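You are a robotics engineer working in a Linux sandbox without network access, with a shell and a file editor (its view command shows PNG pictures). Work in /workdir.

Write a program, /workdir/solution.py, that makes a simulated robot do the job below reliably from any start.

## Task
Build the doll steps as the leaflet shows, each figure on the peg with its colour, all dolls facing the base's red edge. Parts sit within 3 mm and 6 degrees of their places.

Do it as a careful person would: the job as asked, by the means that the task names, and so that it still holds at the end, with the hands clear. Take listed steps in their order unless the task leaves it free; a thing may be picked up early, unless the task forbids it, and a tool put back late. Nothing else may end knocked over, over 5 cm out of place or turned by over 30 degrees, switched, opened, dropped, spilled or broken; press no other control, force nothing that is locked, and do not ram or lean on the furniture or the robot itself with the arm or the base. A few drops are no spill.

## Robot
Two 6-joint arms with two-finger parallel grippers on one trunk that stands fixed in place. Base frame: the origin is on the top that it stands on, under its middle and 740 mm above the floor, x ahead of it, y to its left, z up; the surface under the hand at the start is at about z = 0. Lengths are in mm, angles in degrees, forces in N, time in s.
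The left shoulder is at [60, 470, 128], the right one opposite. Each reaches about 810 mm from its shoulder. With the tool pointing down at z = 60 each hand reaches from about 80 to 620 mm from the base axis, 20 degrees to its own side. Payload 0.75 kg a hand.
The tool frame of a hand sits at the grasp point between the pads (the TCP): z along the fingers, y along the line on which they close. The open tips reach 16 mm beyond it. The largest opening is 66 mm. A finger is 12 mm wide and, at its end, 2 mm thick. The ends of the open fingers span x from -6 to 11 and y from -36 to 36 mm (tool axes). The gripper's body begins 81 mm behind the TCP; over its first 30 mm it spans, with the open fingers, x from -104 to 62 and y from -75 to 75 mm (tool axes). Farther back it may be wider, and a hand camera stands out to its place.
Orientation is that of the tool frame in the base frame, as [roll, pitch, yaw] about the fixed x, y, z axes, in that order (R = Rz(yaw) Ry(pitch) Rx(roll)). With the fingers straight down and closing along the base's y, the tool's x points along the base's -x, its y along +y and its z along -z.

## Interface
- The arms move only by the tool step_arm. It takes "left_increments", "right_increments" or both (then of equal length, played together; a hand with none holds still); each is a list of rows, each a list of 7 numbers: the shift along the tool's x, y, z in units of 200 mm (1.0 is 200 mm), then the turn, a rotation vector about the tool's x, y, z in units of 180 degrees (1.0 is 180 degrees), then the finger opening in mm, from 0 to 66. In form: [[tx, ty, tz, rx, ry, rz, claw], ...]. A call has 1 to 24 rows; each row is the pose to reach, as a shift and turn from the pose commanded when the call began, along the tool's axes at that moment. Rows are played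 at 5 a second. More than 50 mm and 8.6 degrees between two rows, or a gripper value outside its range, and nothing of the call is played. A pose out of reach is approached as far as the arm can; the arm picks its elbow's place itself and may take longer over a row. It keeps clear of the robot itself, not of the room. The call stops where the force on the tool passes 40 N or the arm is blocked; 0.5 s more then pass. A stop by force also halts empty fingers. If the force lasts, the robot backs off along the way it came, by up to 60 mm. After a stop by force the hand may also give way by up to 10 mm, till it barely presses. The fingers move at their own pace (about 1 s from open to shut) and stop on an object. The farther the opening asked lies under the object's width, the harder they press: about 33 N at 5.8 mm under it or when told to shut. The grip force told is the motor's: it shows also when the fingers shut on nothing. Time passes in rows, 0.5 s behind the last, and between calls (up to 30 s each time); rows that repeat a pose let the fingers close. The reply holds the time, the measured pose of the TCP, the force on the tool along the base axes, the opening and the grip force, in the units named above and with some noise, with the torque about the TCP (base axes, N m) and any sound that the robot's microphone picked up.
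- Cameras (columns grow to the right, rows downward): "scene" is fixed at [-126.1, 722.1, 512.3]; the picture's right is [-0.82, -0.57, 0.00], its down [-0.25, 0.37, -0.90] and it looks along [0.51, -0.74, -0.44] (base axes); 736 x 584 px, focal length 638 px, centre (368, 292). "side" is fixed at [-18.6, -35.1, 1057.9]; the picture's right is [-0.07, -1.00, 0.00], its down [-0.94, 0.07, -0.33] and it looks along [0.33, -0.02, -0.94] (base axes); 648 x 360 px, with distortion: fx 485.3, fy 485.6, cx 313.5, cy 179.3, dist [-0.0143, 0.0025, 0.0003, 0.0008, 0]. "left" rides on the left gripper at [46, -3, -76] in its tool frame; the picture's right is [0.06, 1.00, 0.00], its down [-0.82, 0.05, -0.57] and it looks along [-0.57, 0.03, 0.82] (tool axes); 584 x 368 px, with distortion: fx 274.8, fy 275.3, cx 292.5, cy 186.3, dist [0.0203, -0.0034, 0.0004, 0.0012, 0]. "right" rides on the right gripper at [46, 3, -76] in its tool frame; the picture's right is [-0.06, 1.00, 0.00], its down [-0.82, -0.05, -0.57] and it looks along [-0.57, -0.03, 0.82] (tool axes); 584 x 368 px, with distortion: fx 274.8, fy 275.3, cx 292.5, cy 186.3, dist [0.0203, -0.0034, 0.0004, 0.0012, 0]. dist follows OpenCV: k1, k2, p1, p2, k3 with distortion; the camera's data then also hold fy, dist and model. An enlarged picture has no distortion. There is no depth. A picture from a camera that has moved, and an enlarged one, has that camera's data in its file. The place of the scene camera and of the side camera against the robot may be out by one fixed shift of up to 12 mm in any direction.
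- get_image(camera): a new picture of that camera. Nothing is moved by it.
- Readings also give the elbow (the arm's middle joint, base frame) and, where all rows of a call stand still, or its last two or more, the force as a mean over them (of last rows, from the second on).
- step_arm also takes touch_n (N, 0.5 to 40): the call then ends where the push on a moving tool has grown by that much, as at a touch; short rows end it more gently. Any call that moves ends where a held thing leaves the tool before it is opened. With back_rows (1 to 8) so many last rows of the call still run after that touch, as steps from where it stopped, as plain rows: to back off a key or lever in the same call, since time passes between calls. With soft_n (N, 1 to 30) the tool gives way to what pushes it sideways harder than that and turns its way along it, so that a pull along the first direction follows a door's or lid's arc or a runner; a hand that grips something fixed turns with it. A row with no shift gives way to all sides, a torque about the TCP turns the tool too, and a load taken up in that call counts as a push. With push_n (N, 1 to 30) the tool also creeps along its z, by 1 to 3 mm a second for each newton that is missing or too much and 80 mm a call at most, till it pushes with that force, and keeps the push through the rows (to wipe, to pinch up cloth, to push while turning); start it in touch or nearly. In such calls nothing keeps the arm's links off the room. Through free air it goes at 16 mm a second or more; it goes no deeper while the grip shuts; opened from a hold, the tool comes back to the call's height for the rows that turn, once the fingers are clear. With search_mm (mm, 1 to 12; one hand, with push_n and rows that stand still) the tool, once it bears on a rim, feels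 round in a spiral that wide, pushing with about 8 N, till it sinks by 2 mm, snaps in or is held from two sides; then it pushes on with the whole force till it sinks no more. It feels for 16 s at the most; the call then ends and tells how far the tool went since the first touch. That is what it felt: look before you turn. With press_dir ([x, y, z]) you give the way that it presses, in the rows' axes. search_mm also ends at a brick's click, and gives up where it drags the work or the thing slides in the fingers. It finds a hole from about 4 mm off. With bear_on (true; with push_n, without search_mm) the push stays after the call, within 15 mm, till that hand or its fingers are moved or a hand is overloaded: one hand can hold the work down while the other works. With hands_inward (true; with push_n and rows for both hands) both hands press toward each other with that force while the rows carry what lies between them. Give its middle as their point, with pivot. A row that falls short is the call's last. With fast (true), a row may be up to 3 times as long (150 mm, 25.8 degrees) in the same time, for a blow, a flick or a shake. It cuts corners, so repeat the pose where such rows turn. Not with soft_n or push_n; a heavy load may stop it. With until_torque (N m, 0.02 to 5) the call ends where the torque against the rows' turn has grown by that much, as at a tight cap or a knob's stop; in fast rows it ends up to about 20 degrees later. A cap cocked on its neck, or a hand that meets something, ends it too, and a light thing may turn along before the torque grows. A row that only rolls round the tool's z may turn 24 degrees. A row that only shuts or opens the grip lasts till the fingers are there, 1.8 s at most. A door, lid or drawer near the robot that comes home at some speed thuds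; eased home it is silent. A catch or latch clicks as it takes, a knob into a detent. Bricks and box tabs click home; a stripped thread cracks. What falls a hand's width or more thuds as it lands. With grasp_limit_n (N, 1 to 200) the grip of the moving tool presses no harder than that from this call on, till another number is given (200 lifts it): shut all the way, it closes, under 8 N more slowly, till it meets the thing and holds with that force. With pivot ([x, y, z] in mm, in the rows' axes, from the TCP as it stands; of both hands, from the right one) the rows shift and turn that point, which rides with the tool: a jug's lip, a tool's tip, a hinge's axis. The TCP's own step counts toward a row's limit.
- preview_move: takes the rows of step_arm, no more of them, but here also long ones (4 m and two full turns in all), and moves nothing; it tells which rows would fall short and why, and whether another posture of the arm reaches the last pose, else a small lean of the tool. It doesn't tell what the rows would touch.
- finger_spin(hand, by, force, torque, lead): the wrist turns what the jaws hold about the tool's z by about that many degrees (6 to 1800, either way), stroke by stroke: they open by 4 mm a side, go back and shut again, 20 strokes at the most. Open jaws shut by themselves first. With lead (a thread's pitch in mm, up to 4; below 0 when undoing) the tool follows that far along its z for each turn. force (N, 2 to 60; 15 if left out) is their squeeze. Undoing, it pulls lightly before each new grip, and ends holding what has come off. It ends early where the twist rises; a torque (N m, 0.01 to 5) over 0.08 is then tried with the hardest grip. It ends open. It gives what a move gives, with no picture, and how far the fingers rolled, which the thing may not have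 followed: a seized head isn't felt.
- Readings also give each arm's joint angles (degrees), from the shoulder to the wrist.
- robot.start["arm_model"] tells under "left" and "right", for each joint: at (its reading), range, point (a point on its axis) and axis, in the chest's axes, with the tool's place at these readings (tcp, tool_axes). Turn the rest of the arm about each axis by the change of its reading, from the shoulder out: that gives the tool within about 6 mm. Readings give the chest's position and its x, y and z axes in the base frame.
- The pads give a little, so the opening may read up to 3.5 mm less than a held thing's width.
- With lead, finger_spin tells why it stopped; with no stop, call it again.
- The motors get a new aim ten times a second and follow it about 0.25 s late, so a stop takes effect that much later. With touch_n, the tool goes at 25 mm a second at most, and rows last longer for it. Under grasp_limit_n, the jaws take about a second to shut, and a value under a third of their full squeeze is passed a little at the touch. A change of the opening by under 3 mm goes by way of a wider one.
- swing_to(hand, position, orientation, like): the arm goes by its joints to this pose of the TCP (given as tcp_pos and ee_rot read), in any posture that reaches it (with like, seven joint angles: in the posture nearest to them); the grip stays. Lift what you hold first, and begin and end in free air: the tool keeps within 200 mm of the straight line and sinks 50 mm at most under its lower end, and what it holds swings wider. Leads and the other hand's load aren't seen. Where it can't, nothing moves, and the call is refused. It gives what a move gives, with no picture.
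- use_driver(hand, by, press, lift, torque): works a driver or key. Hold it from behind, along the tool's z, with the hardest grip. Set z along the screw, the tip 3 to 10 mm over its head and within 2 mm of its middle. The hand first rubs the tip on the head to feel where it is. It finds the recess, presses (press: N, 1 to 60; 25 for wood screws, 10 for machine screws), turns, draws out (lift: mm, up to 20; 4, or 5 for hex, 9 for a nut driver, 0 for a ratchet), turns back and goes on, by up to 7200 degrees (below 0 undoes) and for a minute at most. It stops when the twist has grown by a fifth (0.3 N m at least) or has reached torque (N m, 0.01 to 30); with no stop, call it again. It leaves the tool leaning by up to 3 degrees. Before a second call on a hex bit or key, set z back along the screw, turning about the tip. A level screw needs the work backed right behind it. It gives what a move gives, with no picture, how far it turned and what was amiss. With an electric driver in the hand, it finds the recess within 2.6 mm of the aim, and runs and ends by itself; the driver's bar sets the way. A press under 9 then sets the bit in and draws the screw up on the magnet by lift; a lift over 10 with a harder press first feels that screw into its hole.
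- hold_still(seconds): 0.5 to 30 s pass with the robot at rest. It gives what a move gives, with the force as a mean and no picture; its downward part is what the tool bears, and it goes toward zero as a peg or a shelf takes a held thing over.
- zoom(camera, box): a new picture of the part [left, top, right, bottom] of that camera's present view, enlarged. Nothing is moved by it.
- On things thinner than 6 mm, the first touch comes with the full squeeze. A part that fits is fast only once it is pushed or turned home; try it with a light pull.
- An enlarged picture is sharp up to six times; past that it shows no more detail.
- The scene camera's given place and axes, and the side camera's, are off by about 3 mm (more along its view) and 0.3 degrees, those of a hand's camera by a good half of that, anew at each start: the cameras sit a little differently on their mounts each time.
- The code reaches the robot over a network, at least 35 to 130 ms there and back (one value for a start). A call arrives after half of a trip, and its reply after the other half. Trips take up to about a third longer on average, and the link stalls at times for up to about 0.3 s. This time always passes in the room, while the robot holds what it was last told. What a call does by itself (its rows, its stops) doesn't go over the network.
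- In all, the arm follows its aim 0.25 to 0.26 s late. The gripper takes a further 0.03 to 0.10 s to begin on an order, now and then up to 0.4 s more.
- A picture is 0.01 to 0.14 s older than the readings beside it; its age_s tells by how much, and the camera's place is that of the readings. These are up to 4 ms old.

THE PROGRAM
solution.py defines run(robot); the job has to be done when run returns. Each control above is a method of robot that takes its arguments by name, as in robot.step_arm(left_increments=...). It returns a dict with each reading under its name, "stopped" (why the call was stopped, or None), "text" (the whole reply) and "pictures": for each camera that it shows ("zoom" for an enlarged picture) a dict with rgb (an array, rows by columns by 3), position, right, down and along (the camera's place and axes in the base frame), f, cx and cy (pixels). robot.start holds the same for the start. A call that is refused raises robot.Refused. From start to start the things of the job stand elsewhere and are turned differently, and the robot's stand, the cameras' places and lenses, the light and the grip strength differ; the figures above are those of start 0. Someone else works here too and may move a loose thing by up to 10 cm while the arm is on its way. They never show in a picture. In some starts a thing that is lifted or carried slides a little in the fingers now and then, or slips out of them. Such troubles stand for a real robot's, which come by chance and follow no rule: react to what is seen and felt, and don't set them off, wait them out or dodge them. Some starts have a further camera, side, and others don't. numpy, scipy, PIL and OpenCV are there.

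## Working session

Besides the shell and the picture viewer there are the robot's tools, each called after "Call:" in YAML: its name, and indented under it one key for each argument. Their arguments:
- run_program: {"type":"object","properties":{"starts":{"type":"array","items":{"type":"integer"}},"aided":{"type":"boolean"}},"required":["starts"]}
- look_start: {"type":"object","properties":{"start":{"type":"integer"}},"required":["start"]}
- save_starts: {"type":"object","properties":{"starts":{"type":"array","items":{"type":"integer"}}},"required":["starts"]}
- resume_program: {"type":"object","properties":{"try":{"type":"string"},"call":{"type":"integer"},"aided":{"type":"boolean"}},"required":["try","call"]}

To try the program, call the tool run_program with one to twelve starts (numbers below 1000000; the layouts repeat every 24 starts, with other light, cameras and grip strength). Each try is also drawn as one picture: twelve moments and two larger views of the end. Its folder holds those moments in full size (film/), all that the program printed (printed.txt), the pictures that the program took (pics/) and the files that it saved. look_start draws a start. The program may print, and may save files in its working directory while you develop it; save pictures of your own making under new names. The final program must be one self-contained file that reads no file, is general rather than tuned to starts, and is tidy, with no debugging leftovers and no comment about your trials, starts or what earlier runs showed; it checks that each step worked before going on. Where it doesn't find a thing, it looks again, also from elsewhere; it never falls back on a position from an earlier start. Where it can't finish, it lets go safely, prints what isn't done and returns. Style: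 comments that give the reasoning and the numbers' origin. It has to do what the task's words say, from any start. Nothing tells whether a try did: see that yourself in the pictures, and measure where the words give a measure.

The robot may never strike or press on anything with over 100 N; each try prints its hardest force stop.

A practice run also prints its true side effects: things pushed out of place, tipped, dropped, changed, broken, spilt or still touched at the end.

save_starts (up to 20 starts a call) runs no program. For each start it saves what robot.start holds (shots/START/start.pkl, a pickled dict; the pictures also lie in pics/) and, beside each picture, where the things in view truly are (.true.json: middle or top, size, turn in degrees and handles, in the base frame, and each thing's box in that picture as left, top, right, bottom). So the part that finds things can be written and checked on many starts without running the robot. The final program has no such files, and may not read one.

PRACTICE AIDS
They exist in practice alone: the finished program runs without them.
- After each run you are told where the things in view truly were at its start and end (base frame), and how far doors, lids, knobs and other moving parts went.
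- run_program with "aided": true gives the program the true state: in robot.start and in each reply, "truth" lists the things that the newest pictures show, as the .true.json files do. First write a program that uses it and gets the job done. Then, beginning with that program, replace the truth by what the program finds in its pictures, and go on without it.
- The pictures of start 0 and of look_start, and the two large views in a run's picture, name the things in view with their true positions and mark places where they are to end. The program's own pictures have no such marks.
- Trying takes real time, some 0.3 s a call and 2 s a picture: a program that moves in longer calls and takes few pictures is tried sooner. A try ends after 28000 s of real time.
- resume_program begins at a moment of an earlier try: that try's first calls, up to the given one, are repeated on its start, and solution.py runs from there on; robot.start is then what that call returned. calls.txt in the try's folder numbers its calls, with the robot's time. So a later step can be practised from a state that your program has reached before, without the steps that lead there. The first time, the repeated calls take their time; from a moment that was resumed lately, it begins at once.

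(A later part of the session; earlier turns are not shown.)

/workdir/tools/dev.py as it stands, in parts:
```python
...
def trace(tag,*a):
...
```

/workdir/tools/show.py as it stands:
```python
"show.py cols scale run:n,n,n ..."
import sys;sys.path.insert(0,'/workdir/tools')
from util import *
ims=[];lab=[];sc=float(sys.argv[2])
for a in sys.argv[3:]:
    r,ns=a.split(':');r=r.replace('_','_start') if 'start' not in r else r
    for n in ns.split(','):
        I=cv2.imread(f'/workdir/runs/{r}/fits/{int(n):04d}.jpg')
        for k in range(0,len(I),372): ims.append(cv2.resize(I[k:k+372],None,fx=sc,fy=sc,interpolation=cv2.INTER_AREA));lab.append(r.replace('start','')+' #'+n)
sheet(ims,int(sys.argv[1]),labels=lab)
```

```bash
cd /workdir; du -sh runs/015*; df -h . | tail -1; cut -c1-220 runs/015_start0/trace.txt | grep -v settle | tail -n +28 | head -150
```

```text
67M	runs/015_start0
826M	runs/015_start14
427M	runs/015_start18
423M	runs/015_start5
/dev/vda        252G  4.7G   77G   6% /
  70 fit #26 lll 0.86 base:1292/0.86
  73 found yellow tread [235.33 301.49  35.  ] 0.00 1.67 2.48
  74 fit #27 lll 0.47 yellow_tread:211/0.49
  77 found blue doll [ 246.75 -279.11   47.8 ] 0.00 2.82 1.46
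  80 found purple doll [ 322.63 -417.6    47.8 ] 0.00 1.37 0.73
  82 found pink doll [ 466.9  -412.32   47.8 ] 0.00 2.00 1.21
  84 found orange doll [505.03  31.33  47.8 ] 0.00 2.86 1.62
  86 found yellow doll [178.81  57.85  29.8 ] 0.00 3.09 1.77
  88 found pot [ 121.58 -228.84   15.94] 101.59 2.08 0.90
  89 found green doll [ 154.66 -196.54   13.65] 92.18 2.19 1.33
  91 found white doll [143.31 -76.76  29.8 ] 0.00 1.79 1.05
  92 found red doll [ 189.25 -462.12   34.5 ] 0.00 1.42 1.04
  92 found black doll [ 127.8  -149.71   34.5 ] 0.00 1.07 0.87
  93 face right 105 [30, 140, np.float64(1.0)]
 112 fit #28 r 0.80 tray:120/0.90 base:141/0.96 yellow_tread:35/0.23 yellow_doll:87/0.72
 113 fit #29 r 0.59 tray:184/0.67 base:35/0.69 yellow_doll:193/0.52
 113 facing yellow doll -168.41 5.24 0.45
 113 take yellow doll right [   0.      0.     50.   -113.44  113.44   25.15] 0.00
 116 fit #30 r 0.84 tray:42/0.86 red_tread:36/0.97 base:166/0.96 yellow_doll:73/0.62
 117 line right [ 1.16  1.16 -1.44] [ 0.08  0.35 -0.4  -0.51 -0.03  0.01] [-1.3 -4.9  0.2]
 121 line right [-0.37 -0.59 -0.56] [ 0.02 -0.02  0.13 -0.01  0.    0.19] [-1.8 -5.3  0.5]
 122 fit #31 r 0.81 tray:44/0.95 base:124/0.87 yellow_doll:108/0.76
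 122 at grasp [ 0.47  0.24  0.23 -0.19  0.07  0.11]
 124 width 19.30
 127 line right [ 0.07 -0.4  -9.85] [ 0.02  1.07 -0.06 -0.13 -0.12  0.07] [ 1.5  1.4 -3.1]
 128 fit #32 r 0.88 tray:53/0.96 red_tread:10/0.80 base:147/0.93 yellow_doll:89/0.87
 129 fit #33 r 0.85 tray:73/0.90 base:81/0.99 yellow_doll:138/0.81
 129 facing yellow doll -5.61 11.31 0.46
 130 aside yellow doll [ 385. -520.    0.] -98.75 1.00
 140 fit #34 r 0.69 tray:50/0.58 yellow_doll:88/0.83
 142 line right [-0.75 -0.41  0.43] [-0.23 -0.21  0.16  0.54 -0.02 -0.68] [0.7 0.8 2.1]
 143 line right [ 1.88 -1.16  4.4 ] [-0.13 -0.6  -0.17 -0.05 -0.03 -0.01] [-3.2  0.3 11.8]
 146 line right [ 0.67 -1.93  1.32] [-0.37  0.02 -0.3   0.08  0.25 -0.48] [ 0.4 -1.  -3.5]
 147 fit #35 r 0.61 tray:47/0.72 yellow_doll:76/0.62
 147 face right 60 [45, 180, np.float64(1.0)]
 153 fit #36 r 0.88 tray:55/0.87 green_tread:85/0.91 red_tread:34/0.94 base:79/1.00 orange_doll:90/0.82
 154 fit #37 r 0.63 tray:149/0.83 arch:10/0.10 orange_doll:214/0.55
 154 facing orange doll -158.42 3.16 0.00
 155 take orange doll right [   0.      0.     50.   -167.19   22.01   49.52] 2.05
 158 fit #38 r 0.73 tray:149/0.90 arch:35/0.46 orange_doll:88/0.62
 159 line right [-1.34  0.21 -2.4 ] [-0.02  0.21 -0.14  0.59  0.29 -0.43] [-5.7 -5.6 -0.3]
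 161 line right [-1.92  0.43 -4.61] [ 0.17  0.18  0.44 -0.13 -0.25  0.25] [-5.8 -6.5  0.7]
 162 fit #39 r 0.70 tray:130/0.83 orange_doll:125/0.62
 166 at grasp [ 0.3   0.14  0.4  -0.03  0.09  0.32]
 169 width 19.30
 172 line right [ -1.3   -0.3  -10.25] [ 0.02  0.8   0.07  0.25  0.12 -0.06] [-1.5 -0.1 -2.4]
 173 fit #40 r 0.74 tray:139/0.94 arch:23/0.35 orange_doll:99/0.64
 174 fit #41 r 0.72 tray:126/0.93 orange_doll:156/0.60
 174 facing orange doll 0.84 2.86 0.15
 175 aside orange doll [ 355. -325.   18.] -63.82 1.00
 183 fit #42 r 0.68 tray:135/0.83 second_side:17/0.88 red_tread:32/0.47 base:40/0.97 yellow_tread:47/0.04 orange_doll:104/0.74
 185 line right [-0.48 -1.55 -0.52] [-0.1  -0.16  0.2  -0.3  -0.16 -0.32] [0.6 0.  2.1]
 187 line right [ 0.7  -1.22  2.54] [-0.19 -0.41 -0.11 -0.22  0.22  0.19] [-1.4 -2.7  8.9]
 190 line right [ 1.62 -0.92  0.82] [-0.07  0.15 -0.45 -0.3   0.22  0.21] [ 0.1  0.4 -3. ]
 191 fit #43 r 0.70 tray:151/0.79 first_side:15/0.93 second_side:35/0.94 green_tread:17/0.29 red_tread:37/0.59 base:78/0.97 yellow_tread:48/0.04 orange_doll:87/0.70
 191 face right 135 [45, 260, np.float64(0.75)]
 196 fit #44 r 0.61 tray:195/0.54 green_tread:51/0.90 red_tread:14/0.93 arch:25/0.52 base:299/0.69 yellow_tread:70/0.33
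 196 base [338.66   8.22  18.  ] -89.77
 196 stroke right 15 15 [ 122.5     0.     29.   -113.44  113.44   25.15]
 202 fit #45 r 0.39 tray:27/0.48 first_side:23/1.00 second_side:44/0.75 base:119/0.14
 202 fit #46 r 0.39 tray:27/0.48 first_side:23/1.00 second_side:44/0.75 base:117/0.15
 202 fit #47 r 0.39 tray:27/0.48 first_side:23/1.00 second_side:44/0.75 base:119/0.15
 202 TROUBLE base the base is not where it was
 206 face right 30 [45, 290, np.float64(1.0)]
 209 fit #48 r 0.77 tray:101/0.72 first_side:85/0.72 second_side:23/0.48 green_tread:23/0.96 red_tread:93/0.94 arch:39/0.77 yellow_tread:84/0.83
 209 face right 135 [45, 230, np.float64(0.9166666666666666)]
 214 fit #49 r 0.61 tray:143/0.55 green_tread:76/0.86 red_tread:14/0.93 arch:35/0.49 yellow_tread:64/0.55
 215 found base [414.7  -6.2  28. ] 0.00 0.93 0.50
 215 fit #50 rr 0.90 base:505/0.91
 215 face right 60 [45, 260, np.float64(0.75)]
 219 fit #51 r 0.84 tray:42/0.62 first_side:6/0.83 green_tread:21/0.95 red_tread:17/1.00 arch:63/0.78 yellow_tread:53/0.74 base:235/0.93
 219 face right 60 [45, 260, np.float64(0.75)]
 221 fit #52 r 0.84 tray:37/0.62 green_tread:22/0.86 red_tread:23/0.96 arch:67/0.72 yellow_tread:55/0.69 base:232/0.96
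 221 base [419.1   -4.13  18.  ] -90.00
 221 stroke right 22 22 [ 122.5     0.     29.   -113.44  113.44   25.15]
 226 fit #53 r 0.85 tray:159/0.85 first_side:78/0.87 second_side:56/0.98 base:112/0.86
 227 line right [-0.62 -0.02 -2.09] [ 0.04  0.17  0.13  0.01 -0.15  0.11] [0.2 0.  1.5]
 229 line right [-0.72 -0.17  0.59] [ 0.12 -0.13  0.13 -0.22  0.08  0.27] [-2.9 -3.6  1.1]
 230 fit #54 r 0.74 tray:109/0.71 first_side:95/0.59 base:132/0.94
 230 at grasp [-0.21 -0.11 -1.13 -0.09 -0.09  0.03]
 233 width 10.80
 236 line right [ 9.85 -8.15  0.05] [-1.51 -0.07  0.23 -0.46 -0.49  1.3 ] [6.6 4.8 1.4]
 237 fit #55 r 0.73 tray:47/0.79 first_side:110/0.55 second_side:18/0.67 base:103/0.97
 240 line right [ 9.42 -6.6  -0.05] [-1.42  0.04  0.02 -0.32 -0.11  1.19] [ 7.   4.5 -0.1]
 242 fit #56 r 0.74 first_side:25/0.24 second_side:21/0.71 base:104/0.93
 245 line right [ 0.67 -0.87 -0.34] [-0.06  0.04  0.02 -0.23  0.05  2.22] [-4.7 -4.7  3.2]
 246 fit #57 r 0.86 tray:45/0.73 first_side:83/0.88 base:109/0.97
 250 line right [ 0.17 -2.35 -0.23] [-0.15 -0.25  0.48 -0.18 -0.26  1.59] [-4.5 -4.8  0.9]
 251 fit #58 r 0.61 tray:64/0.33 arch:14/0.00 base:110/0.92
 255 line right [ 1.61 -1.66  0.23] [-0.21 -0.1   0.15 -0.07 -0.17  1.6 ] [-5.  -5.8  2.3]
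 256 fit #59 r 0.65 tray:48/0.58 arch:35/0.00 base:109/0.95
 258 line right [0.75 3.23 0.46] [ 0.13  0.28 -0.44  0.31 -0.25  1.25] [6.1 8.2 1.3]
 259 fit #60 r 0.69 tray:45/0.73 arch:32/0.00 base:109/0.94
 264 line right [-1.07 -0.19 -7.52] [ 0.19  0.67  0.22 -0.42 -0.27  0.28] [ 4.8  3.8 -2.1]
 264 face right 90 [30, 260, np.float64(0.75)]
 267 fit #61 r 0.80 tray:87/0.77 green_tread:79/0.78 red_tread:50/0.82 arch:44/0.73 yellow_tread:54/0.46 base:255/0.92
 267 base [327.18   7.74  18.  ] -31.60
 267 stroke right 2 2 [-122.5     0.     29.   -113.44  113.44   25.15]
 270 fit #62 r 0.81 tray:72/0.83 green_tread:45/0.69 red_tread:34/0.91 arch:24/0.88 base:113/0.86
 272 line right [-1.06 -1.37 -0.86] [ 0.11 -0.21  0.53 -0.22 -0.27  0.26] [-1.3 -4.8  0.9]
 274 line right [-0.62 -0.41  1.37] [ 0.02 -0.32  0.33  0.07 -0.24 -0.11] [-1.9 -4.9  2.6]
 275 fit #63 r 0.58 tray:54/0.35 green_tread:72/0.24 red_tread:40/0.88 arch:55/0.35 base:127/0.92
 285 at grasp [-0.57  0.33 -1.6   0.2   0.08 -0.38]
 288 width 10.80
 290 line right [0.54 2.32 0.06] [-0.03  0.24 -0.31  0.1  -0.34 -0.17] [ 2.3 10.5  1. ]
 292 fit #64 r 0.60 tray:50/0.30 green_tread:55/0.20 red_tread:28/1.00 arch:16/0.06 base:105/0.98
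 295 line right [-1.67 -1.04 -6.79] [ 0.16  0.64  0.09 -0.03  0.19  0.01] [ 2.   4.  -1.5]
 296 face right 45 [30, 260, np.float64(0.75)]
 298 fit #65 r 0.87 tray:185/0.81 first_side:20/0.80 green_tread:59/0.97 arch:73/0.86 yellow_tread:34/0.85 base:271/0.94
 298 base [326.04   2.73  18.  ] -29.57
 298 check first side [ 293.85 -103.74  -12.      0.      0.    -60.14] 0.00
 298 take first side right [   0.     15.     55.   -115.23  115.23   22.4 ] 0.00
 302 fit #66 r 0.79 tray:230/0.80 first_side:130/0.78 second_side:79/0.81 base:25/1.00
 303 line right [-0.24  0.56 -1.47] [-0.03 -0.06  0.43  0.11 -0.76 -0.12] [-0.9 -0.4  1.4]
 304 line right [ 0.84 -0.75 -0.9 ] [-0.24  0.13 -0.07  0.34 -0.05 -0.14] [-3.5 -2.4  1.4]
 305 fit #67 r 0.78 tray:116/0.77 first_side:176/0.83 second_side:74/0.78
 309 at grasp [-0.91 -0.48  1.64 -0.23 -0.24 -0.08]
 310 width 8.30
 312 line right [-1.47  0.49 -7.29] [ 0.2   0.76  0.18 -0.14 -0.09  0.45] [ 1.2  0.6 -3.7]
 314 fit #68 r 0.80 tray:187/0.83 first_side:72/0.89 second_side:100/0.74 base:8/1.00
 317 TROUBLE first side the right arm stopped: stopped in row 13 (right hand): the held thing left the tool; the commanded pose is now the measured one
 322 line right [ 0.26 -0.37 -7.21] [-0.04  0.66  0.14 -0.    0.14 -0.11] [ 0.8  0.4 -2.1]
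 322 face right 60 [15, 290, np.float64(0.9166666666666666)]
 325 fit #69 r 0.82 tray:155/0.72 green_tread:97/0.71 red_tread:70/0.84 arch:79/0.86 base:215/0.95
 325 face right 135 [45, 350, np.float64(1.0)]
 328 fit #70 r 0.72 tray:117/0.68 green_tread:94/0.77 red_tread:49/0.78 arch:59/0.66 yellow_tread:45/0.73 base:125/0.79
 329 found first side [369.94 -28.77  43.67] 91.19 0.34 0.65
 329 fit #71 rr 0.13 first_side:133/0.14
 329 face right 135 [45, 260, np.float64(1.0)]
 331 fit #72 r 0.56 tray:146/0.61 green_tread:36/0.94 red_tread:20/0.90 arch:23/0.30 yellow_tread:75/0.52 base:219/0.76 first_side:132/0.12
 332 fit #73 r 0.60 tray:147/0.61 green_tread:36/0.94 red_tread:20/0.80 arch:22/0.41 yellow_tread:76/0.50 base:203/0.80 first_side:116/0.23
 332 fit #74 r 0.57 tray:143/0.63 green_tread:36/0.94 red_tread:20/0.80 arch:23/0.48 yellow_tread:77/0.51 base:223/0.77 first_side:132/0.14
 332 TROUBLE first side the first side is not where it was
 336 face right 120 [45, 350, np.float64(1.0)]
 339 fit #75 r 0.69 tray:119/0.75 green_tread:58/0.71 red_tread:63/0.83 arch:8/0.88 yellow_tread:75/0.37 base:223/0.76
 339 face right 0 [15, 290, np.float64(0.9166666666666666)]
 345 fit #76 r 0.87 tray:160/0.75 second_side:56/0.88 green_tread:126/0.96 red_tread:26/1.00 base:176/0.93
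 345 found first side [359.97 -34.79  58.64] 74.46 0.48 0.60
 345 fit #77 rr 0.11 first_side:188/0.11
 345 face right 135 [45, 260, np.float64(1.0)]
 351 fit #78 r 0.62 tray:165/0.67 green_tread:64/0.92 red_tread:17/1.00 arch:31/0.68 yellow_tread:62/0.63 base:186/0.82 first_side:132/0.09
 352 fit #79 r 0.61 tray:165/0.68 green_tread:64/0.92 red_tread:17/1.00 arch:36/0.61 yellow_tread:62/0.65 base:179/0.84 first_side:139/0.09
 352 fit #80 r 0.63 tray:164/0.68 green_tread:64/0.92 red_tread:17/1.00 arch:34/0.65 yellow_tread:62/0.66 base:186/0.82 first_side:128/0.10
 352 TROUBLE first side the first side is not where it was
 356 face right 120 [45, 350, np.float64(1.0)]
 358 fit #81 r 0.70 tray:119/0.76 green_tread:54/0.76 red_tread:63/0.75 arch:11/0.82 yellow_tread:77/0.40 base:228/0.76
 359 face right 0 [15, 290, np.float64(0.9166666666666666)]
 364 fit #82 r 0.86 tray:153/0.73 second_side:53/0.91 green_tread:121/0.97 red_tread:30/1.00 base:180/0.92
 364 found first side [337.85  -6.54  45.35] 87.70 0.56 0.70
 365 fit #83 rr 0.91 first_side:195/0.95
```

View /workdir/runs/015_start18/film.png

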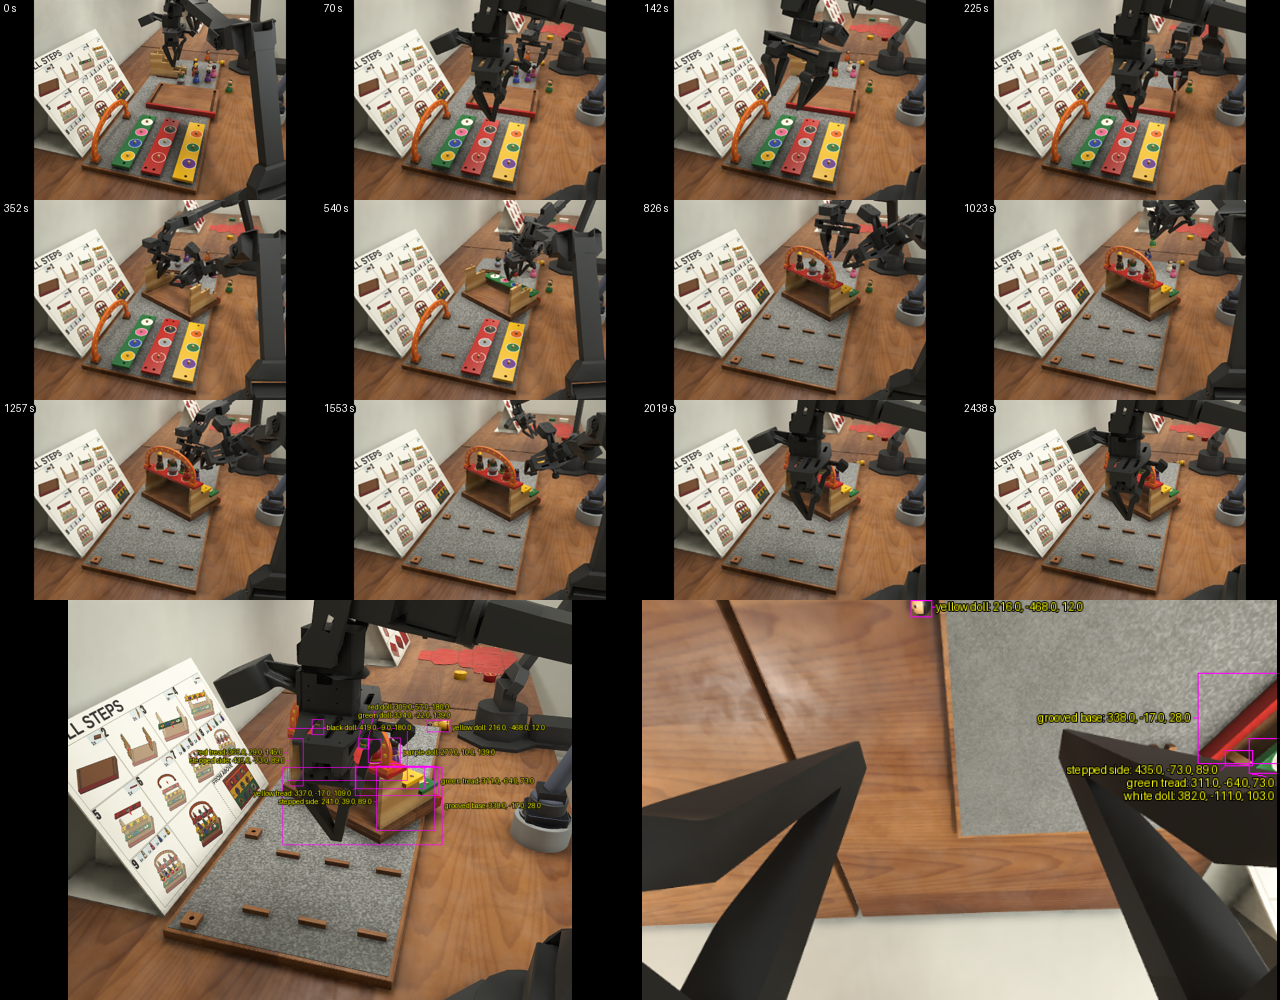

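```bash
cd /workdir; cat > tools/tr.py <<'EOF'
"tr.py run from to [skip tags]: a compact trace"
import sys,re
r=sys.argv[1];r=r.replace('_','_start') if 'start' not in r else r
a,b=int(sys.argv[2]),int(sys.argv[3]);skip=set(sys.argv[4:])
only=[s[1:] for s in skip if s[0]=='+']
for l in open(f'/workdir/runs/{r}/trace.txt'):
    w=l.split()
    if not w[0].isdigit(): continue
    if a<=int(w[0])<=b and (w[1] in only if only else w[1] not in skip):
        l=re.sub(r'np\.float64\((.{1,4})[^)]*\)',r'\1',l);l=re.sub(r'\[ +','[',l);l=re.sub(r' +',' ',l)
        l=l.replace('_tread','T').replace('_doll','D').replace('first_side','S1').replace('second_side','S2').replace('/0.','/.')
        print(l.strip()[:200])
EOF
for s in 5 14 18; do echo == $s; python3 tools/tr.py 015_$s 0 99999 +TROUBLE +BLOCKED| awk '{k=$3 $4 $5 $6 $7 $8 $9 $10; if(k!=p) print; p=k}' | cut -c1-110; done
```

```text
== 5
874 TROUBLE orange doll the orange doll is not where it was
1460 TROUBLE green doll the green doll is not where it was
1883 TROUBLE pink doll the pink doll is not where it was
2090 TROUBLE pink doll the pink doll is not to be seen
2273 TROUBLE blue doll the right arm fell short of its goal
2587 TROUBLE pink doll the pink doll is not to be seen
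2903 TROUBLE orange doll the orange doll is not where it was
3071 TROUBLE green doll the green doll is not where it was
== 14
116 TROUBLE purple doll the purple doll is not where it was
960 TROUBLE arch the arch is not where it was
1276 BLOCKED
1453 TROUBLE arch the arch does not go in
1492 TROUBLE arch the arch is not where it was
1627 TROUBLE pot the pot is not where it was
1916 TROUBLE orange doll the place for the orange doll has changed
2101 BLOCKED
2143 TROUBLE orange doll the orange doll is not where it was
2249 TROUBLE orange doll the place for the orange doll has changed
2377 TROUBLE orange doll the orange doll is not where it was
2584 TROUBLE green doll the green doll is not where it was
2909 TROUBLE purple doll the purple doll is not where it was
3127 TROUBLE purple doll the purple doll is not to be seen
3198 TROUBLE white doll the white doll is not where it was
3296 TROUBLE white doll no room for the right arm
4050 TROUBLE purple doll the purple doll is not to be seen
4783 TROUBLE orange doll the orange doll is not where it was
5386 TROUBLE pot the pot is not where it was
5498 TROUBLE green doll the green doll is not where it was
5609 TROUBLE green doll the left arm fell short of its goal
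5659 TROUBLE green doll the green doll is not where it was
== 18
240 TROUBLE pot the pot is not where it was
619 BLOCKED
643 TROUBLE green tread out of the left arm's reach
1049 BLOCKED
1573 TROUBLE orange doll the orange doll is not where it was
1761 TROUBLE green doll the green doll is not where it was
2335 TROUBLE pink doll the pink doll is not where it was
2426 TROUBLE pink doll the pink doll is not to be seen
2725 TROUBLE yellow doll no hand reaches the yellow doll
2848 TROUBLE pink doll the pink doll is not to be seen
3116 TROUBLE orange doll the orange doll is not where it was
3191 TROUBLE orange doll the orange doll is not to be seen
3406 TROUBLE yellow doll no hand reaches the yellow doll
3468 TROUBLE green doll the green doll is not where it was
3538 TROUBLE green doll the green doll is not to be seen
3729 TROUBLE green doll the green doll is not where it was
3742 TROUBLE white doll the white doll is not where it was
```

```bash
cd /workdir; python3 tools/show.py 3 0.8 015_0:27,42,44,45,72,83
```

```text
(no output)
```

View /workdir/view/a.png

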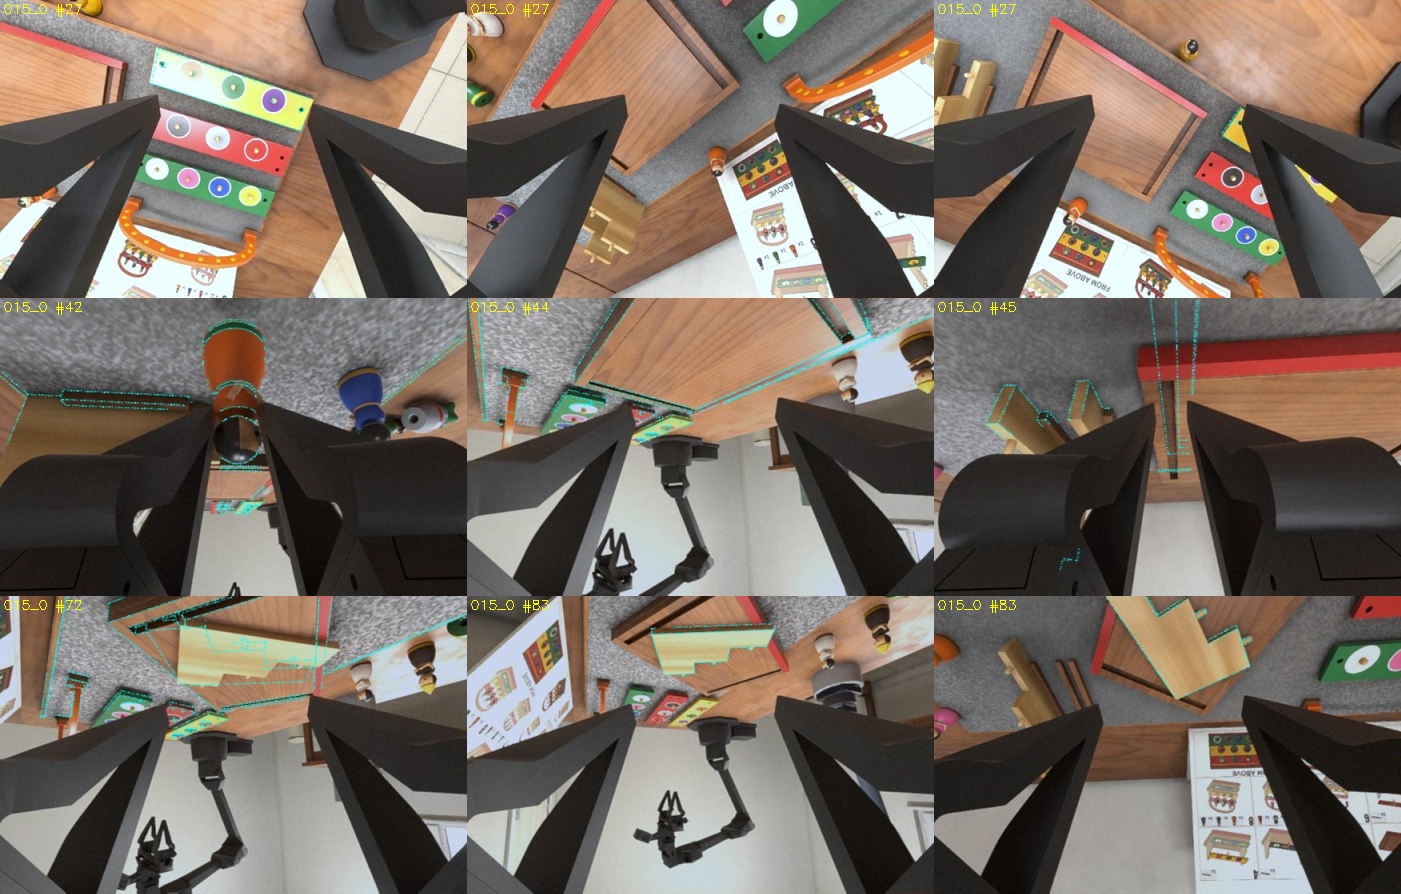

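```bash
cd /workdir; python3 tools/tr.py 015_5 845 930 settle line | cut -c1-170; echo; python3 tools/tr.py 015_5 1440 1500 settle line| cut -c1-170; echo;  python3 tools/tr.py 015_5 1860 1920 settle line| cut -c1-170
```

```text
847 entered [0.29 0.24 3.58 0.18 -0.56 -0.2 ] [-0.4 -3.1 -0.5]
855 fit #133 rl 0.79 tray:71/.80 S1:35/.63 S2:6/1.00 yellowT:476/.92 redT:787/.92 arch:283/.45 redD:259/.58
855 err red doll [-0.06 0.08 0.34 -0.03 0.33 -0.14]
865 fit #134 lr 0.83 tray:172/.89 S1:23/.87 greenT:40/.78 yellowT:40/.90 redT:485/.91 arch:219/.67 redD:162/.78
868 fit #135 r 0.80 tray:161/.92 S1:26/.65 redT:537/.89 arch:74/.53 redD:190/.61
868 facing red doll 2.73 6.10 0.57
868 check red doll [0.15 -0.18 0.1 0. 0. 0.3 ] 1.50
869 face right 75 [0, 140, 1.0]
874 fit #136 r 0.74 tray:137/.80 base:137/.94 orangeD:40/.07
874 fit #137 r 0.75 tray:137/.80 base:138/.94 orangeD:39/.08
874 fit #138 r 0.74 tray:137/.80 base:138/.93 orangeD:41/.10
874 TROUBLE orange doll the orange doll is not where it was
881 face right 120 [30, 230, 0.91]
886 fit #139 r 0.87 tray:62/.97 base:22/1.00
886 face right -150 [45, 290, 1.0]
892 fit #140 r 0.68 tray:90/.76
893 found orange doll [127.01 -290.14 29.8 ] 0.00 1.11 0.66
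893 face right -135 [15, 140, 1.0]
897 fit #141 r 0.68 tray:78/.91 orangeD:72/.53
899 fit #142 r 0.34 orangeD:178/.36
899 facing orange doll 49.27 5.86 0.28
899 check orange doll [-74.76 -339.66 -108.47 -0.06 0.19 129.22] 1.50
899 take orange doll right [0. 0. 50. -113.44 113.44 25.15] 0.00
903 fit #143 r 0.47 orangeD:73/.53
908 fit #144 r 0.46 orangeD:111/.50
909 at grasp [0.05 1.17 0.52 -0.16 0.27 0.14]
911 width 19.30
915 fit #145 r 0.39 orangeD:90/.43
916 fit #146 r 0.49 orangeD:144/.53
917 facing orange doll -5.60 10.19 0.53
928 face left -30 [50, 320, 1.0]

1442 fit #199 r 0.72 tray:98/.85 base:6/1.00 orangeD:89/.64
1454 fit #200 r 0.72 tray:147/.83 base:25/1.00 orangeD:70/.53
1454 face right 15 [0, 140, 1.0]
1460 fit #201 r 0.87 tray:266/.89 S2:10/1.00 greenT:103/.99 base:106/.98 greenD:43/.35
1460 fit #202 r 0.87 tray:265/.89 S2:10/1.00 greenT:103/.97 base:106/.98 greenD:43/.35
1460 fit #203 r 0.86 tray:265/.89 S2:10/1.00 greenT:102/.96 base:106/.98 greenD:42/.33
1460 TROUBLE green doll the green doll is not where it was
1466 face right 60 [30, 230, 0.91]
1471 fit #204 r 0.84 tray:198/.76 S1:29/.93 S2:20/.90 greenT:108/.86 yellowT:118/.86 redT:65/.89 arch:59/.81 base:136/.96
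1471 face right -90 [0, 230, 0.83]
1479 fit #205 r 0.78 tray:206/.82
1480 found green doll [153.44 -175.93 29.8 ] 0.00 0.94 0.55
1480 face right -75 [15, 140, 1.0]
1485 fit #206 r 0.65 tray:154/.79 greenD:74/.45
1486 fit #207 r 0.44 tray:133/.72 greenD:186/.27
1486 fit #208 r 0.46 tray:132/.73 greenD:188/.29
1486 fit #209 r 0.46 tray:132/.73 greenD:186/.30
1486 TROUBLE green doll the green doll is not where it was
1492 face right 0 [30, 230, 0.91]
1497 fit #210 r 0.77 tray:220/.65 S1:8/.62 S2:21/.81 greenT:52/.96 yellowT:26/.96 redT:10/1.00 arch:17/.65 base:130/.90
1497 face right -180 [30, 230, 0.91]

1866 fit #260 rl 0.88 tray:273/.88 S2:21/.90 greenT:1184/.97 yellowT:194/.88 redT:50/.72 arch:34/.00 base:10/.90 pinkD:194/.53
1866 err pink doll [0.33 0.48 0.23 0.56 -0.17 0.01]
1880 fit #261 lr 0.85 tray:191/.87 S1:30/.90 S2:16/.81 greenT:684/.98 yellowT:232/.92 redT:206/.81 arch:57/.25 base:20/.90 pinkD:127/.44
1883 fit #262 r 0.87 greenT:842/.98 yellowT:181/1.00 base:11/.73 pinkD:177/.24
1883 fit #263 r 0.87 greenT:842/.98 yellowT:181/1.00 base:11/.73 pinkD:177/.23
1883 fit #264 r 0.87 greenT:841/.98 yellowT:180/1.00 base:11/.73 pinkD:177/.23
1883 TROUBLE pink doll the pink doll is not where it was
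1891 face right 30 [45, 290, 0.91]
1896 fit #265 r 0.84 tray:262/.78 S1:32/.84 S2:20/.40 greenT:206/.91 yellowT:143/.88 redT:45/.93 arch:54/.81 base:62/.95
1896 face right -105 [0, 230, 0.75]
1904 fit #266 r 0.88 tray:193/.88 S1:6/.67 S2:9/.67 greenT:407/.89 yellowT:94/.96 base:43/.91
1904 found pink doll [305.69 -67.23 103.06] 0.00 0.21 0.56
1904 face right -90 [15, 140, 1.0]
1909 fit #267 r 0.86 tray:136/.88 S2:15/.87 greenT:215/.95 yellowT:158/.96 pinkD:77/.48
1911 fit #268 r 0.83 tray:31/.68 S2:13/.85 greenT:463/.94 yellowT:122/1.00 pinkD:170/.48
1911 facing pink doll -152.64 22.99 0.00
1911 check pink doll [0.2 0.58 -0.16 0.15 -0.02 18.72] 22.99
1911 take pink doll right [0. 0. 50. -113.44 113.44 25.15] 0.00
1920 fit #269 r 0.85 tray:70/.74 S1:12/.75 S2:23/.87 greenT:493/.90 yellowT:155/.97 redT:61/.97 arch:37/.70 base:70/.93 pinkD:72/.42
```

```bash
cd /workdir; python3 tools/show.py 3 0.8 015_5:136,141,142,201,206,207,262,267,268
```

```text
(no output)
```

View /workdir/view/a.png

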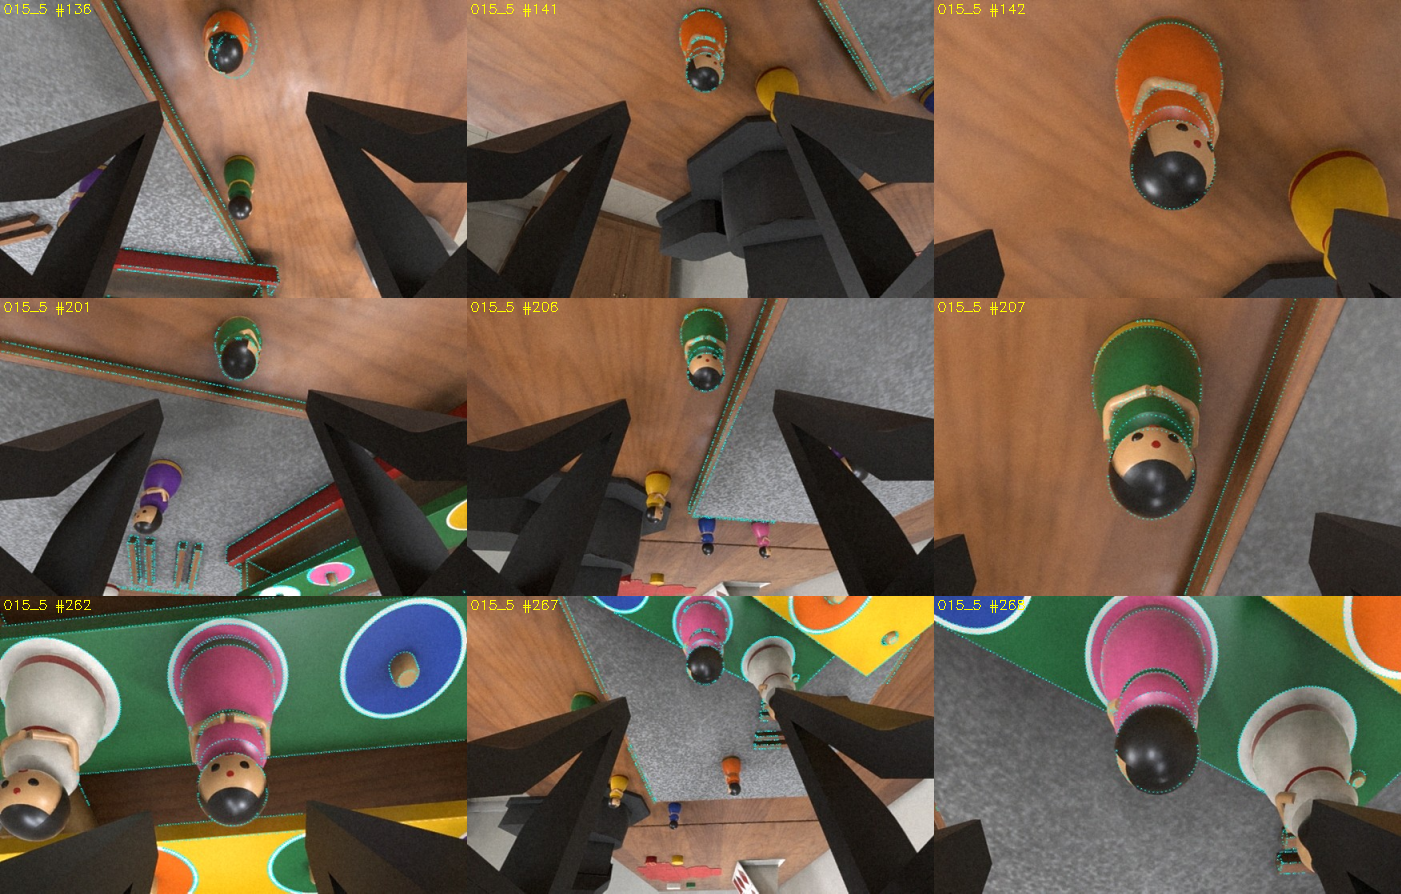

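```bash
cd /workdir; python3 tools/tr.py 015_18 560 680 | cut -c1-150; echo; python3 tools/tr.py 015_18 1020 1075 settle| cut -c1-150
```

```text
561 settle 2 [0.09 0.16 -0.01 0.05] -4.70
563 settle 3 [-0.5 0.69 -0.62 0.63] -4.40
565 settle 4 [-0.35 0.18 -0.52 -0. ] -3.90
566 settle 5 [-0.12 -0.37 -0.42 -0.84] -4.20
568 settle 6 [0.04 0.11 -0.26 -0.35] -3.70
569 settle 7 [-1.29 0.12 -1.56 -0.19] -3.50
571 settle 8 [-0.18 0.18 -0.22 0.19] -2.80
573 fit #106 lr 0.90 tray:104/.80 S1:60/.43 S2:107/.82 greenT:983/.97 arch:76/.87 base:45/.73
573 err green tread [-2.38 -0.51 13.08 0.15 -3.47 -0.12]
573 settle 0 [-3.12 4.09 -3.17 3.64] -2.80
577 settle 1 [-0.93 0.43 -1.36 -0.32] -2.20
578 settle 2 [1.07 -1.42 0.72 -2.25] -1.90
580 settle 3 [0.07 -0.34 0.31 0.02] -2.90
582 settle 4 [0.12 -0.98 0.58 -0.32] -3.00
584 settle 5 [-0.13 -0.1 0.08 0.29] -4.00
586 settle 6 [-0.18 -0.28 0.12 0.22] -1.90
589 fit #107 lr 0.90 tray:108/.80 S1:69/.57 S2:107/.83 greenT:981/.96 arch:66/.89 base:37/.73
589 err green tread [-0.61 -0.51 14.19 0.06 -2.76 0.01]
589 settle 0 [-1.2 1.87 -0.94 1.95] -1.80
592 settle 1 [-0.64 0.04 -2.19 -2.68] 3.10
594 settle 2 [-0.65 -0.95 -1.65 -2.72] -4.40
596 settle 3 [-0.73 -0.89 -1.6 -2.41] -4.40
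598 settle 4 [-0. -1.17 1.04 0.83] -4.60
600 settle 5 [-1.09 -0.42 -0.52 0.68] -4.50
602 settle 6 [-1.03 -0.29 -1.08 -0.27] -2.70
604 settle 7 [0.15 -1.18 0.1 -1.32] -2.10
607 settle 8 [-0.46 -0.55 0.04 0.34] -3.10
609 settle 9 [-0.1 -0.9 0. -0.85] -2.00
612 entered [0.26 -0.74 7.01 -0.4 0.09 0.24] [-0.1 -1.2 1.3]
616 line left [0.32 -0.68 1.79] [0.05 -0.19 0.04 -0.13 -0.21 -0.31] [-1.7 2.9 2. ]
619 fit #108 lr 0.89 tray:130/.78 S1:56/.59 S2:128/.83 greenT:1000/.94 arch:54/.81 base:41/.95
619 err green tread [0.58 0.36 0.95 0.14 -4.49 -0.11]
619 BLOCKED
623 line left [-0.86 -0.8 1.38] [-0.04 0.12 -0.51 -0.2 0.37 -0.11] [-2.7 7. -2.7]
627 line left [0.44 -0.44 -0.29] [0.12 0.68 -1.29 -0.28 0.76 0.04] [1.4 -3.5 0.7]
630 fit #109 lr 0.93 tray:117/.82 S1:86/.81 S2:109/.91 greenT:991/.97 arch:50/.84 base:23/.83
630 err green tread [-1.24 -0.83 16.39 -0.04 -1.52 0.19]
630 settle 0 [-1.52 0.85 -1.07 1.87] 0.40
633 settle 1 [0.02 -1.19 0.59 -0. ] -3.20
635 settle 2 [0.35 -0.37 0.02 -1.33] 0.50
637 settle 3 [-1.08 0.53 -1.57 -0.05] -9.60
638 settle 4 [0.22 -0.9 0.19 -1.33] 3.50
640 settle 5 [0.2 -0.04 -0.27 -0.75] -1.60
643 fit #110 lr 0.93 tray:120/.82 S1:80/.93 S2:112/.87 greenT:989/.97 arch:49/.84 base:21/.81
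643 err green tread [0.62 -0.45 14.14 0.08 -3.17 -0.32]
643 TROUBLE green tread out of the left arm's reach
652 line left [1.58 -1.73 27.75] [-0.04 -2.29 -0.75 0.3 0.8 0.44] [-1.6 4.9 21. ]
657 line left [1.08 0.27 -1.57] [0.08 0.99 -1.65 0.08 1. 0.16] [-3.8 7.8 -1.9]
660 face right 90 [45, 290, 1.0]
663 fit #111 r 0.72 tray:97/.82 S1:39/.28 S2:60/.20 redT:24/.92 arch:38/.71 base:153/.99
663 face right 90 [45, 290, 1.0]
666 fit #112 r 0.73 tray:98/.80 S1:39/.38 S2:58/.19 redT:25/.96 arch:43/.77 base:151/.98
666 found green tread [308.91 -38.22 66.56] 9.98 1.80 0.94
666 fit #113 rr 0.92 greenT:450/.94
666 face right 75 [45, 260, 1.0]
669 fit #114 r 0.80 tray:86/.65 S1:33/.18 S2:37/.38 yellowT:13/.15 arch:42/.86 base:77/.97 greenT:313/.96
669 check green tread [-2.56 -1.18 5.7 -0.14 -7.31 -0.56] 0.00
670 take green tread left [0. 0. 11. 0. 160. 0.] 0.00
672 fit #115 l 0.93 tray:98/.94 S2:63/.79 base:52/1.00 greenT:487/.96
673 line left [-0.67 0.8 -1.63] [-0.13 0.01 0.29 0.32 -0.02 -0.12] [-2.3 6.3 -0.9]
673 settle 0 [-0.67 0.79] -1.60
674 line left [-0.95 0.74 -2.13] [-0.14 0.11 0.18 0.25 0.1 -0.15] [-2.3 6.2 0.2]
675 fit #116 l 0.95 tray:83/.99 S2:65/.83 base:10/1.00 greenT:646/.98
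675 settle 0 [-0.67 0.38] -2.00
676 settle 1 [-0.38 -1.17] 0.90
677 settle 2 [0.42 -0.66] 0.70
677 at grasp [-0.89 -0.33 -0.39 -0.1 0.14 0.07]

1027 fit #156 lr 0.90 tray:239/.94 S1:7/.71 S2:16/.75 yellowT:142/.89 redT:708/.94 arch:239/.81 greenT:78/.91
1027 err arch [1.26 0.29 11.25 -0.36 -0.16 0.1 ]
1032 fit #157 lr 0.91 tray:239/.94 S1:7/.57 S2:16/.69 yellowT:148/.92 redT:695/.95 arch:240/.84 greenT:88/.88
1032 err arch [0.16 0.16 10.11 -0.2 0.02 0. ]
1038 entered [0.83 -0.23 6.81 -0.1 0.21 0.03] [-4.6 5.5 3.1]
1045 line left [1.42 -1.17 7.82] [0.02 -0.07 -1.18 0.11 0.31 0.06] [3.6 -5. 10. ]
1049 fit #158 lr 0.91 tray:240/.96 S1:6/.50 S2:17/.65 yellowT:148/.93 redT:687/.95 arch:258/.80 greenT:80/.95
1049 err arch [-0.77 0.5 7.05 0.65 0.17 -0.04]
1049 BLOCKED
1057 line left [-1.3 -1.69 -2.18] [-0.07 0.42 -0.37 -0.41 0.33 0.3 ] [-4. 6.1 -4.3]
1060 line left [1.93 -1.23 -4.42] [0.05 0.98 -0.83 0.11 0.56 0.17] [4. -7.3 3.6]
1065 fit #159 lr 0.89 tray:243/.95 S1:6/.67 S2:16/.75 yellowT:135/.87 redT:690/.92 arch:268/.78 greenT:77/.94
1065 err arch [3.15 0.28 7.53 0.19 0.34 -0.08]
```

```bash
cd /workdir; python3 tools/tr.py 015_14 880 1300 settle line | cut -c1-170
```

```text
880 fit #218 lr 0.92 tray:131/.73 S1:38/.92 S2:100/.91 greenT:301/.98 yellowT:575/.95 redT:25/.80 arch:42/.79 base:65/1.00
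880 check yellow tread [0.49 0.08 0.44 -0.14 -0.35 0.07] 0.00
880 check red tread [-160.54 187.98 -111.41 -0.11 -0.38 -58.25] 0.00
880 take red tread left [0. 0. 11. 0. 160. 0.] 0.00
886 fit #219 l 0.73 tray:72/.62 S1:58/.84 S2:41/.83 greenT:128/.59 yellowT:145/.48 redT:338/.98 base:200/.61
892 fit #220 l 0.87 tray:25/1.00 S1:33/.91 S2:20/.80 greenT:64/.39 redT:454/.96 base:128/.83
893 at grasp [1.5 -0.06 0.92 -0.1 -0.01 -0.51]
898 width 50.90
904 fit #221 l 0.80 tray:41/.59 S1:48/.83 S2:15/.80 greenT:130/.58 yellowT:59/.71 redT:438/.98 base:125/.57
910 face right 45 [62, 260, 1.0]
915 fit #222 lr 0.87 tray:230/.82 S1:50/.86 S2:73/.71 greenT:148/.94 yellowT:169/.76 redT:778/.96 arch:164/.66
915 err red tread [-5.24 -9.06 32.55 -0.17 0.08 -0.4 ]
922 fit #223 lr 0.88 tray:220/.84 S1:45/.80 S2:65/.60 greenT:141/.91 yellowT:248/.88 redT:794/.97 arch:142/.61
922 err red tread [0.25 0.3 16.72 0.29 0.25 -0.14]
926 entered [1.45 0.4 7.08 0.7 1.1 -0.09] [-1.4 2.4 -0.5]
934 fit #224 lr 0.88 tray:133/.83 S1:19/.84 S2:44/.45 greenT:135/.94 yellowT:259/.87 redT:842/.94 arch:120/.68
934 err red tread [0.5 -0.18 0.58 -0.05 -0.61 -0.12]
941 fit #225 lr 0.89 tray:122/.84 S1:7/1.00 S2:35/.63 greenT:158/.91 yellowT:235/.97 redT:606/.94 arch:140/.72
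941 check red tread [0.33 -0.21 0.54 -0.33 -0.45 -0.04] 0.00
941 check arch [-23.41 256.58 -116.06 0.03 0.08 -58.47] 0.00
941 take arch left [0. 0. 94. 0. 158. 0.] 0.00
946 fit #226 l 0.85 tray:255/.87 S2:25/.92 redT:15/1.00 arch:47/.85 base:19/.89
950 fit #227 l 0.73 tray:222/.86 S2:31/.74 redT:64/.23 arch:100/.84 base:14/1.00
950 at grasp [0.21 0.8 -1.1 -0.33 0.12 0.38]
954 width 7.00
960 fit #228 l 0.73 tray:163/.88 arch:26/.00 base:6/1.00
960 fit #229 l 0.68 tray:124/.85 arch:23/.00 base:6/1.00
960 fit #230 l 0.73 tray:164/.87 arch:25/.00 base:6/1.00
960 TROUBLE arch the arch is not where it was
964 aside arch [471.63 291.22 29. ] -90.36 1.00
966 face right 45 [50, 320, 1.0]
972 fit #231 lr 0.60 tray:378/.76 arch:309/.43 base:8/.88
972 fit #232 lr 0.60 tray:379/.75 arch:310/.42 base:8/.88
972 fit #233 lr 0.60 tray:380/.75 arch:312/.43 base:8/.88
984 face left -90 [45, 290, 1.0]
989 fit #234 l 0.76 tray:236/.78 S2:26/.96 greenT:36/.61 yellowT:26/.65 redT:43/.74 base:40/.97
990 face left 60 [0, 290, 0.91]
999 fit #235 l 0.76 tray:256/.79
999 found arch [410.79 293.29 31.04] 90.39 0.87 0.36
999 fit #236 ll 0.69 arch:196/.73
1000 face left 0 [30, 320, 1.0]
1005 fit #237 l 0.76 tray:191/.64 S2:17/.71 base:41/.88 arch:169/.91
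1005 check arch [-34. 252.73 -114.24 80.82 -45.92 -45.87] 0.00
1005 take arch left [-110. 9.06 38.23 87.26 87.26 -55.59] 2.17
1014 fit #238 l 0.81 tray:248/.85 arch:94/.81
1020 fit #239 l 0.75 tray:170/.89 arch:126/.61
1022 at grasp [-0.58 -0.21 -0.11 -0.16 0.33 0.1 ]
1027 width 18.20
1033 fit #240 l 0.47 tray:106/.77 arch:104/.20
1033 fit #241 l 0.53 tray:100/.82 arch:115/.33
1033 fit #242 l 0.47 tray:105/.80 arch:102/.18
1033 TROUBLE arch the arch is not where it was
1053 face left -90 [45, 290, 1.0]
1063 fit #243 l 0.69 tray:236/.71 S2:26/.81 greenT:79/.54 yellowT:64/.53 redT:70/.79 base:51/.94
1063 face left 165 [0, 230, 0.83]
1071 fit #244 l 0.64 tray:245/.61 base:37/1.00
1071 found arch [394.74 300.59 32.67] 96.84 1.18 0.50
1072 fit #245 ll 0.87 arch:325/.90
1072 face left -15 [15, 320, 1.0]
1080 fit #246 l 0.76 tray:159/.82 base:39/1.00 arch:151/.67
1080 check arch [-49.4 241.19 -108.95 85.11 -55.2 -52.79] 0.00
1080 take arch left [-110. 10.88 39.07 87.26 -87.26 55.59] 3.55
1085 fit #247 l 0.78 tray:123/.77 arch:123/.85
1089 fit #248 l 0.69 tray:133/.80 arch:206/.66
1092 at grasp [1.06 -0.53 0.22 0.11 0.33 0.03]
1096 width 18.90
1101 fit #249 l 0.60 tray:62/.98 arch:160/.49
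1101 fit #250 l 0.61 tray:61/.98 arch:160/.50
1101 fit #251 l 0.60 tray:61/1.00 arch:162/.49
1101 TROUBLE arch the arch is not where it was
1118 face left -30 [45, 290, 1.0]
1124 fit #252 l 0.81 tray:208/.76 S1:30/1.00 base:72/1.00
1124 face left 165 [15, 290, 0.91]
1134 fit #253 l 0.71 tray:209/.66 base:60/1.00
1134 found arch [372.2 294.16 31.02] 94.84 1.22 0.58
1135 fit #254 ll 0.88 arch:355/.91
1135 face left -30 [45, 320, 1.0]
1145 fit #255 l 0.89 tray:141/.85 S1:28/.93 base:84/1.00 arch:160/.93
1145 check arch [-69.24 234.01 -111.19 78.3 -63.9 -54.44] 0.00
1145 take arch left [-110. 12.69 39.92 87.26 87.26 -55.59] 2.83
1156 fit #256 l 0.83 tray:157/.89 arch:88/.83
1162 fit #257 l 0.71 tray:184/.82 arch:135/.61
1162 at grasp [1.43 -0.2 -0.26 0.26 0.32 0.14]
1166 width 18.90
1172 fit #258 l 0.56 tray:201/.70 arch:106/.36
1172 fit #259 l 0.71 tray:172/.79 arch:104/.64
1172 fit #260 l 0.71 tray:172/.80 arch:106/.64
1199 face right 60 [50, 170, 1.0]
1212 fit #261 lr 0.89 tray:75/.67 S1:11/.55 S2:8/1.00 redT:888/.97 arch:257/.71
1212 err arch [1.71 0.42 32.46 -0.23 -1.24 1.26]
1222 fit #262 lr 0.84 tray:60/.67 S1:6/1.00 S2:8/.88 greenT:19/.00 yellowT:22/.00 redT:935/.95 arch:268/.65
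1222 err arch [1.87 1.86 11.76 0.21 0.15 0.29]
1243 fit #263 lr 0.85 tray:63/.63 S1:7/.86 S2:8/1.00 greenT:19/.11 yellowT:23/.00 redT:896/.96 arch:267/.67
1243 err arch [-0.23 1. 12.41 0.58 -0.96 0.02]
1253 fit #264 lr 0.85 tray:63/.65 S1:7/.86 S2:8/.88 greenT:19/.53 yellowT:24/.00 redT:873/.95 arch:257/.68
1253 err arch [0.28 0.96 11.31 0.59 -0.98 -0.02]
1263 entered [2.69 1.66 6.41 -0.22 -0.11 0.57] [-2.9 2.2 7.9]
1275 fit #265 lr 0.83 tray:60/.57 S1:7/.86 S2:7/.86 greenT:22/.68 yellowT:70/.59 redT:834/.95 arch:250/.58
1276 fit #266 lr 0.83 tray:60/.55 S1:7/.86 S2:6/.83 greenT:22/.77 yellowT:70/.59 redT:832/.96 arch:254/.60
1276 fit #267 lr 0.84 tray:59/.56 S1:7/1.00 S2:7/.86 greenT:23/.78 yellowT:70/.59 redT:833/.96 arch:253/.60
1276 err arch [0.44 -0.73 5.13 -1.93 -0.26 0.99]
1276 BLOCKED
1295 fit #268 lr 0.83 tray:65/.66 S1:7/.86 S2:8/.88 greenT:24/.00 yellowT:25/.00 redT:886/.96 arch:247/.64
1295 err arch [3.94 4.24 14.03 1.65 -1. 0.87]
```

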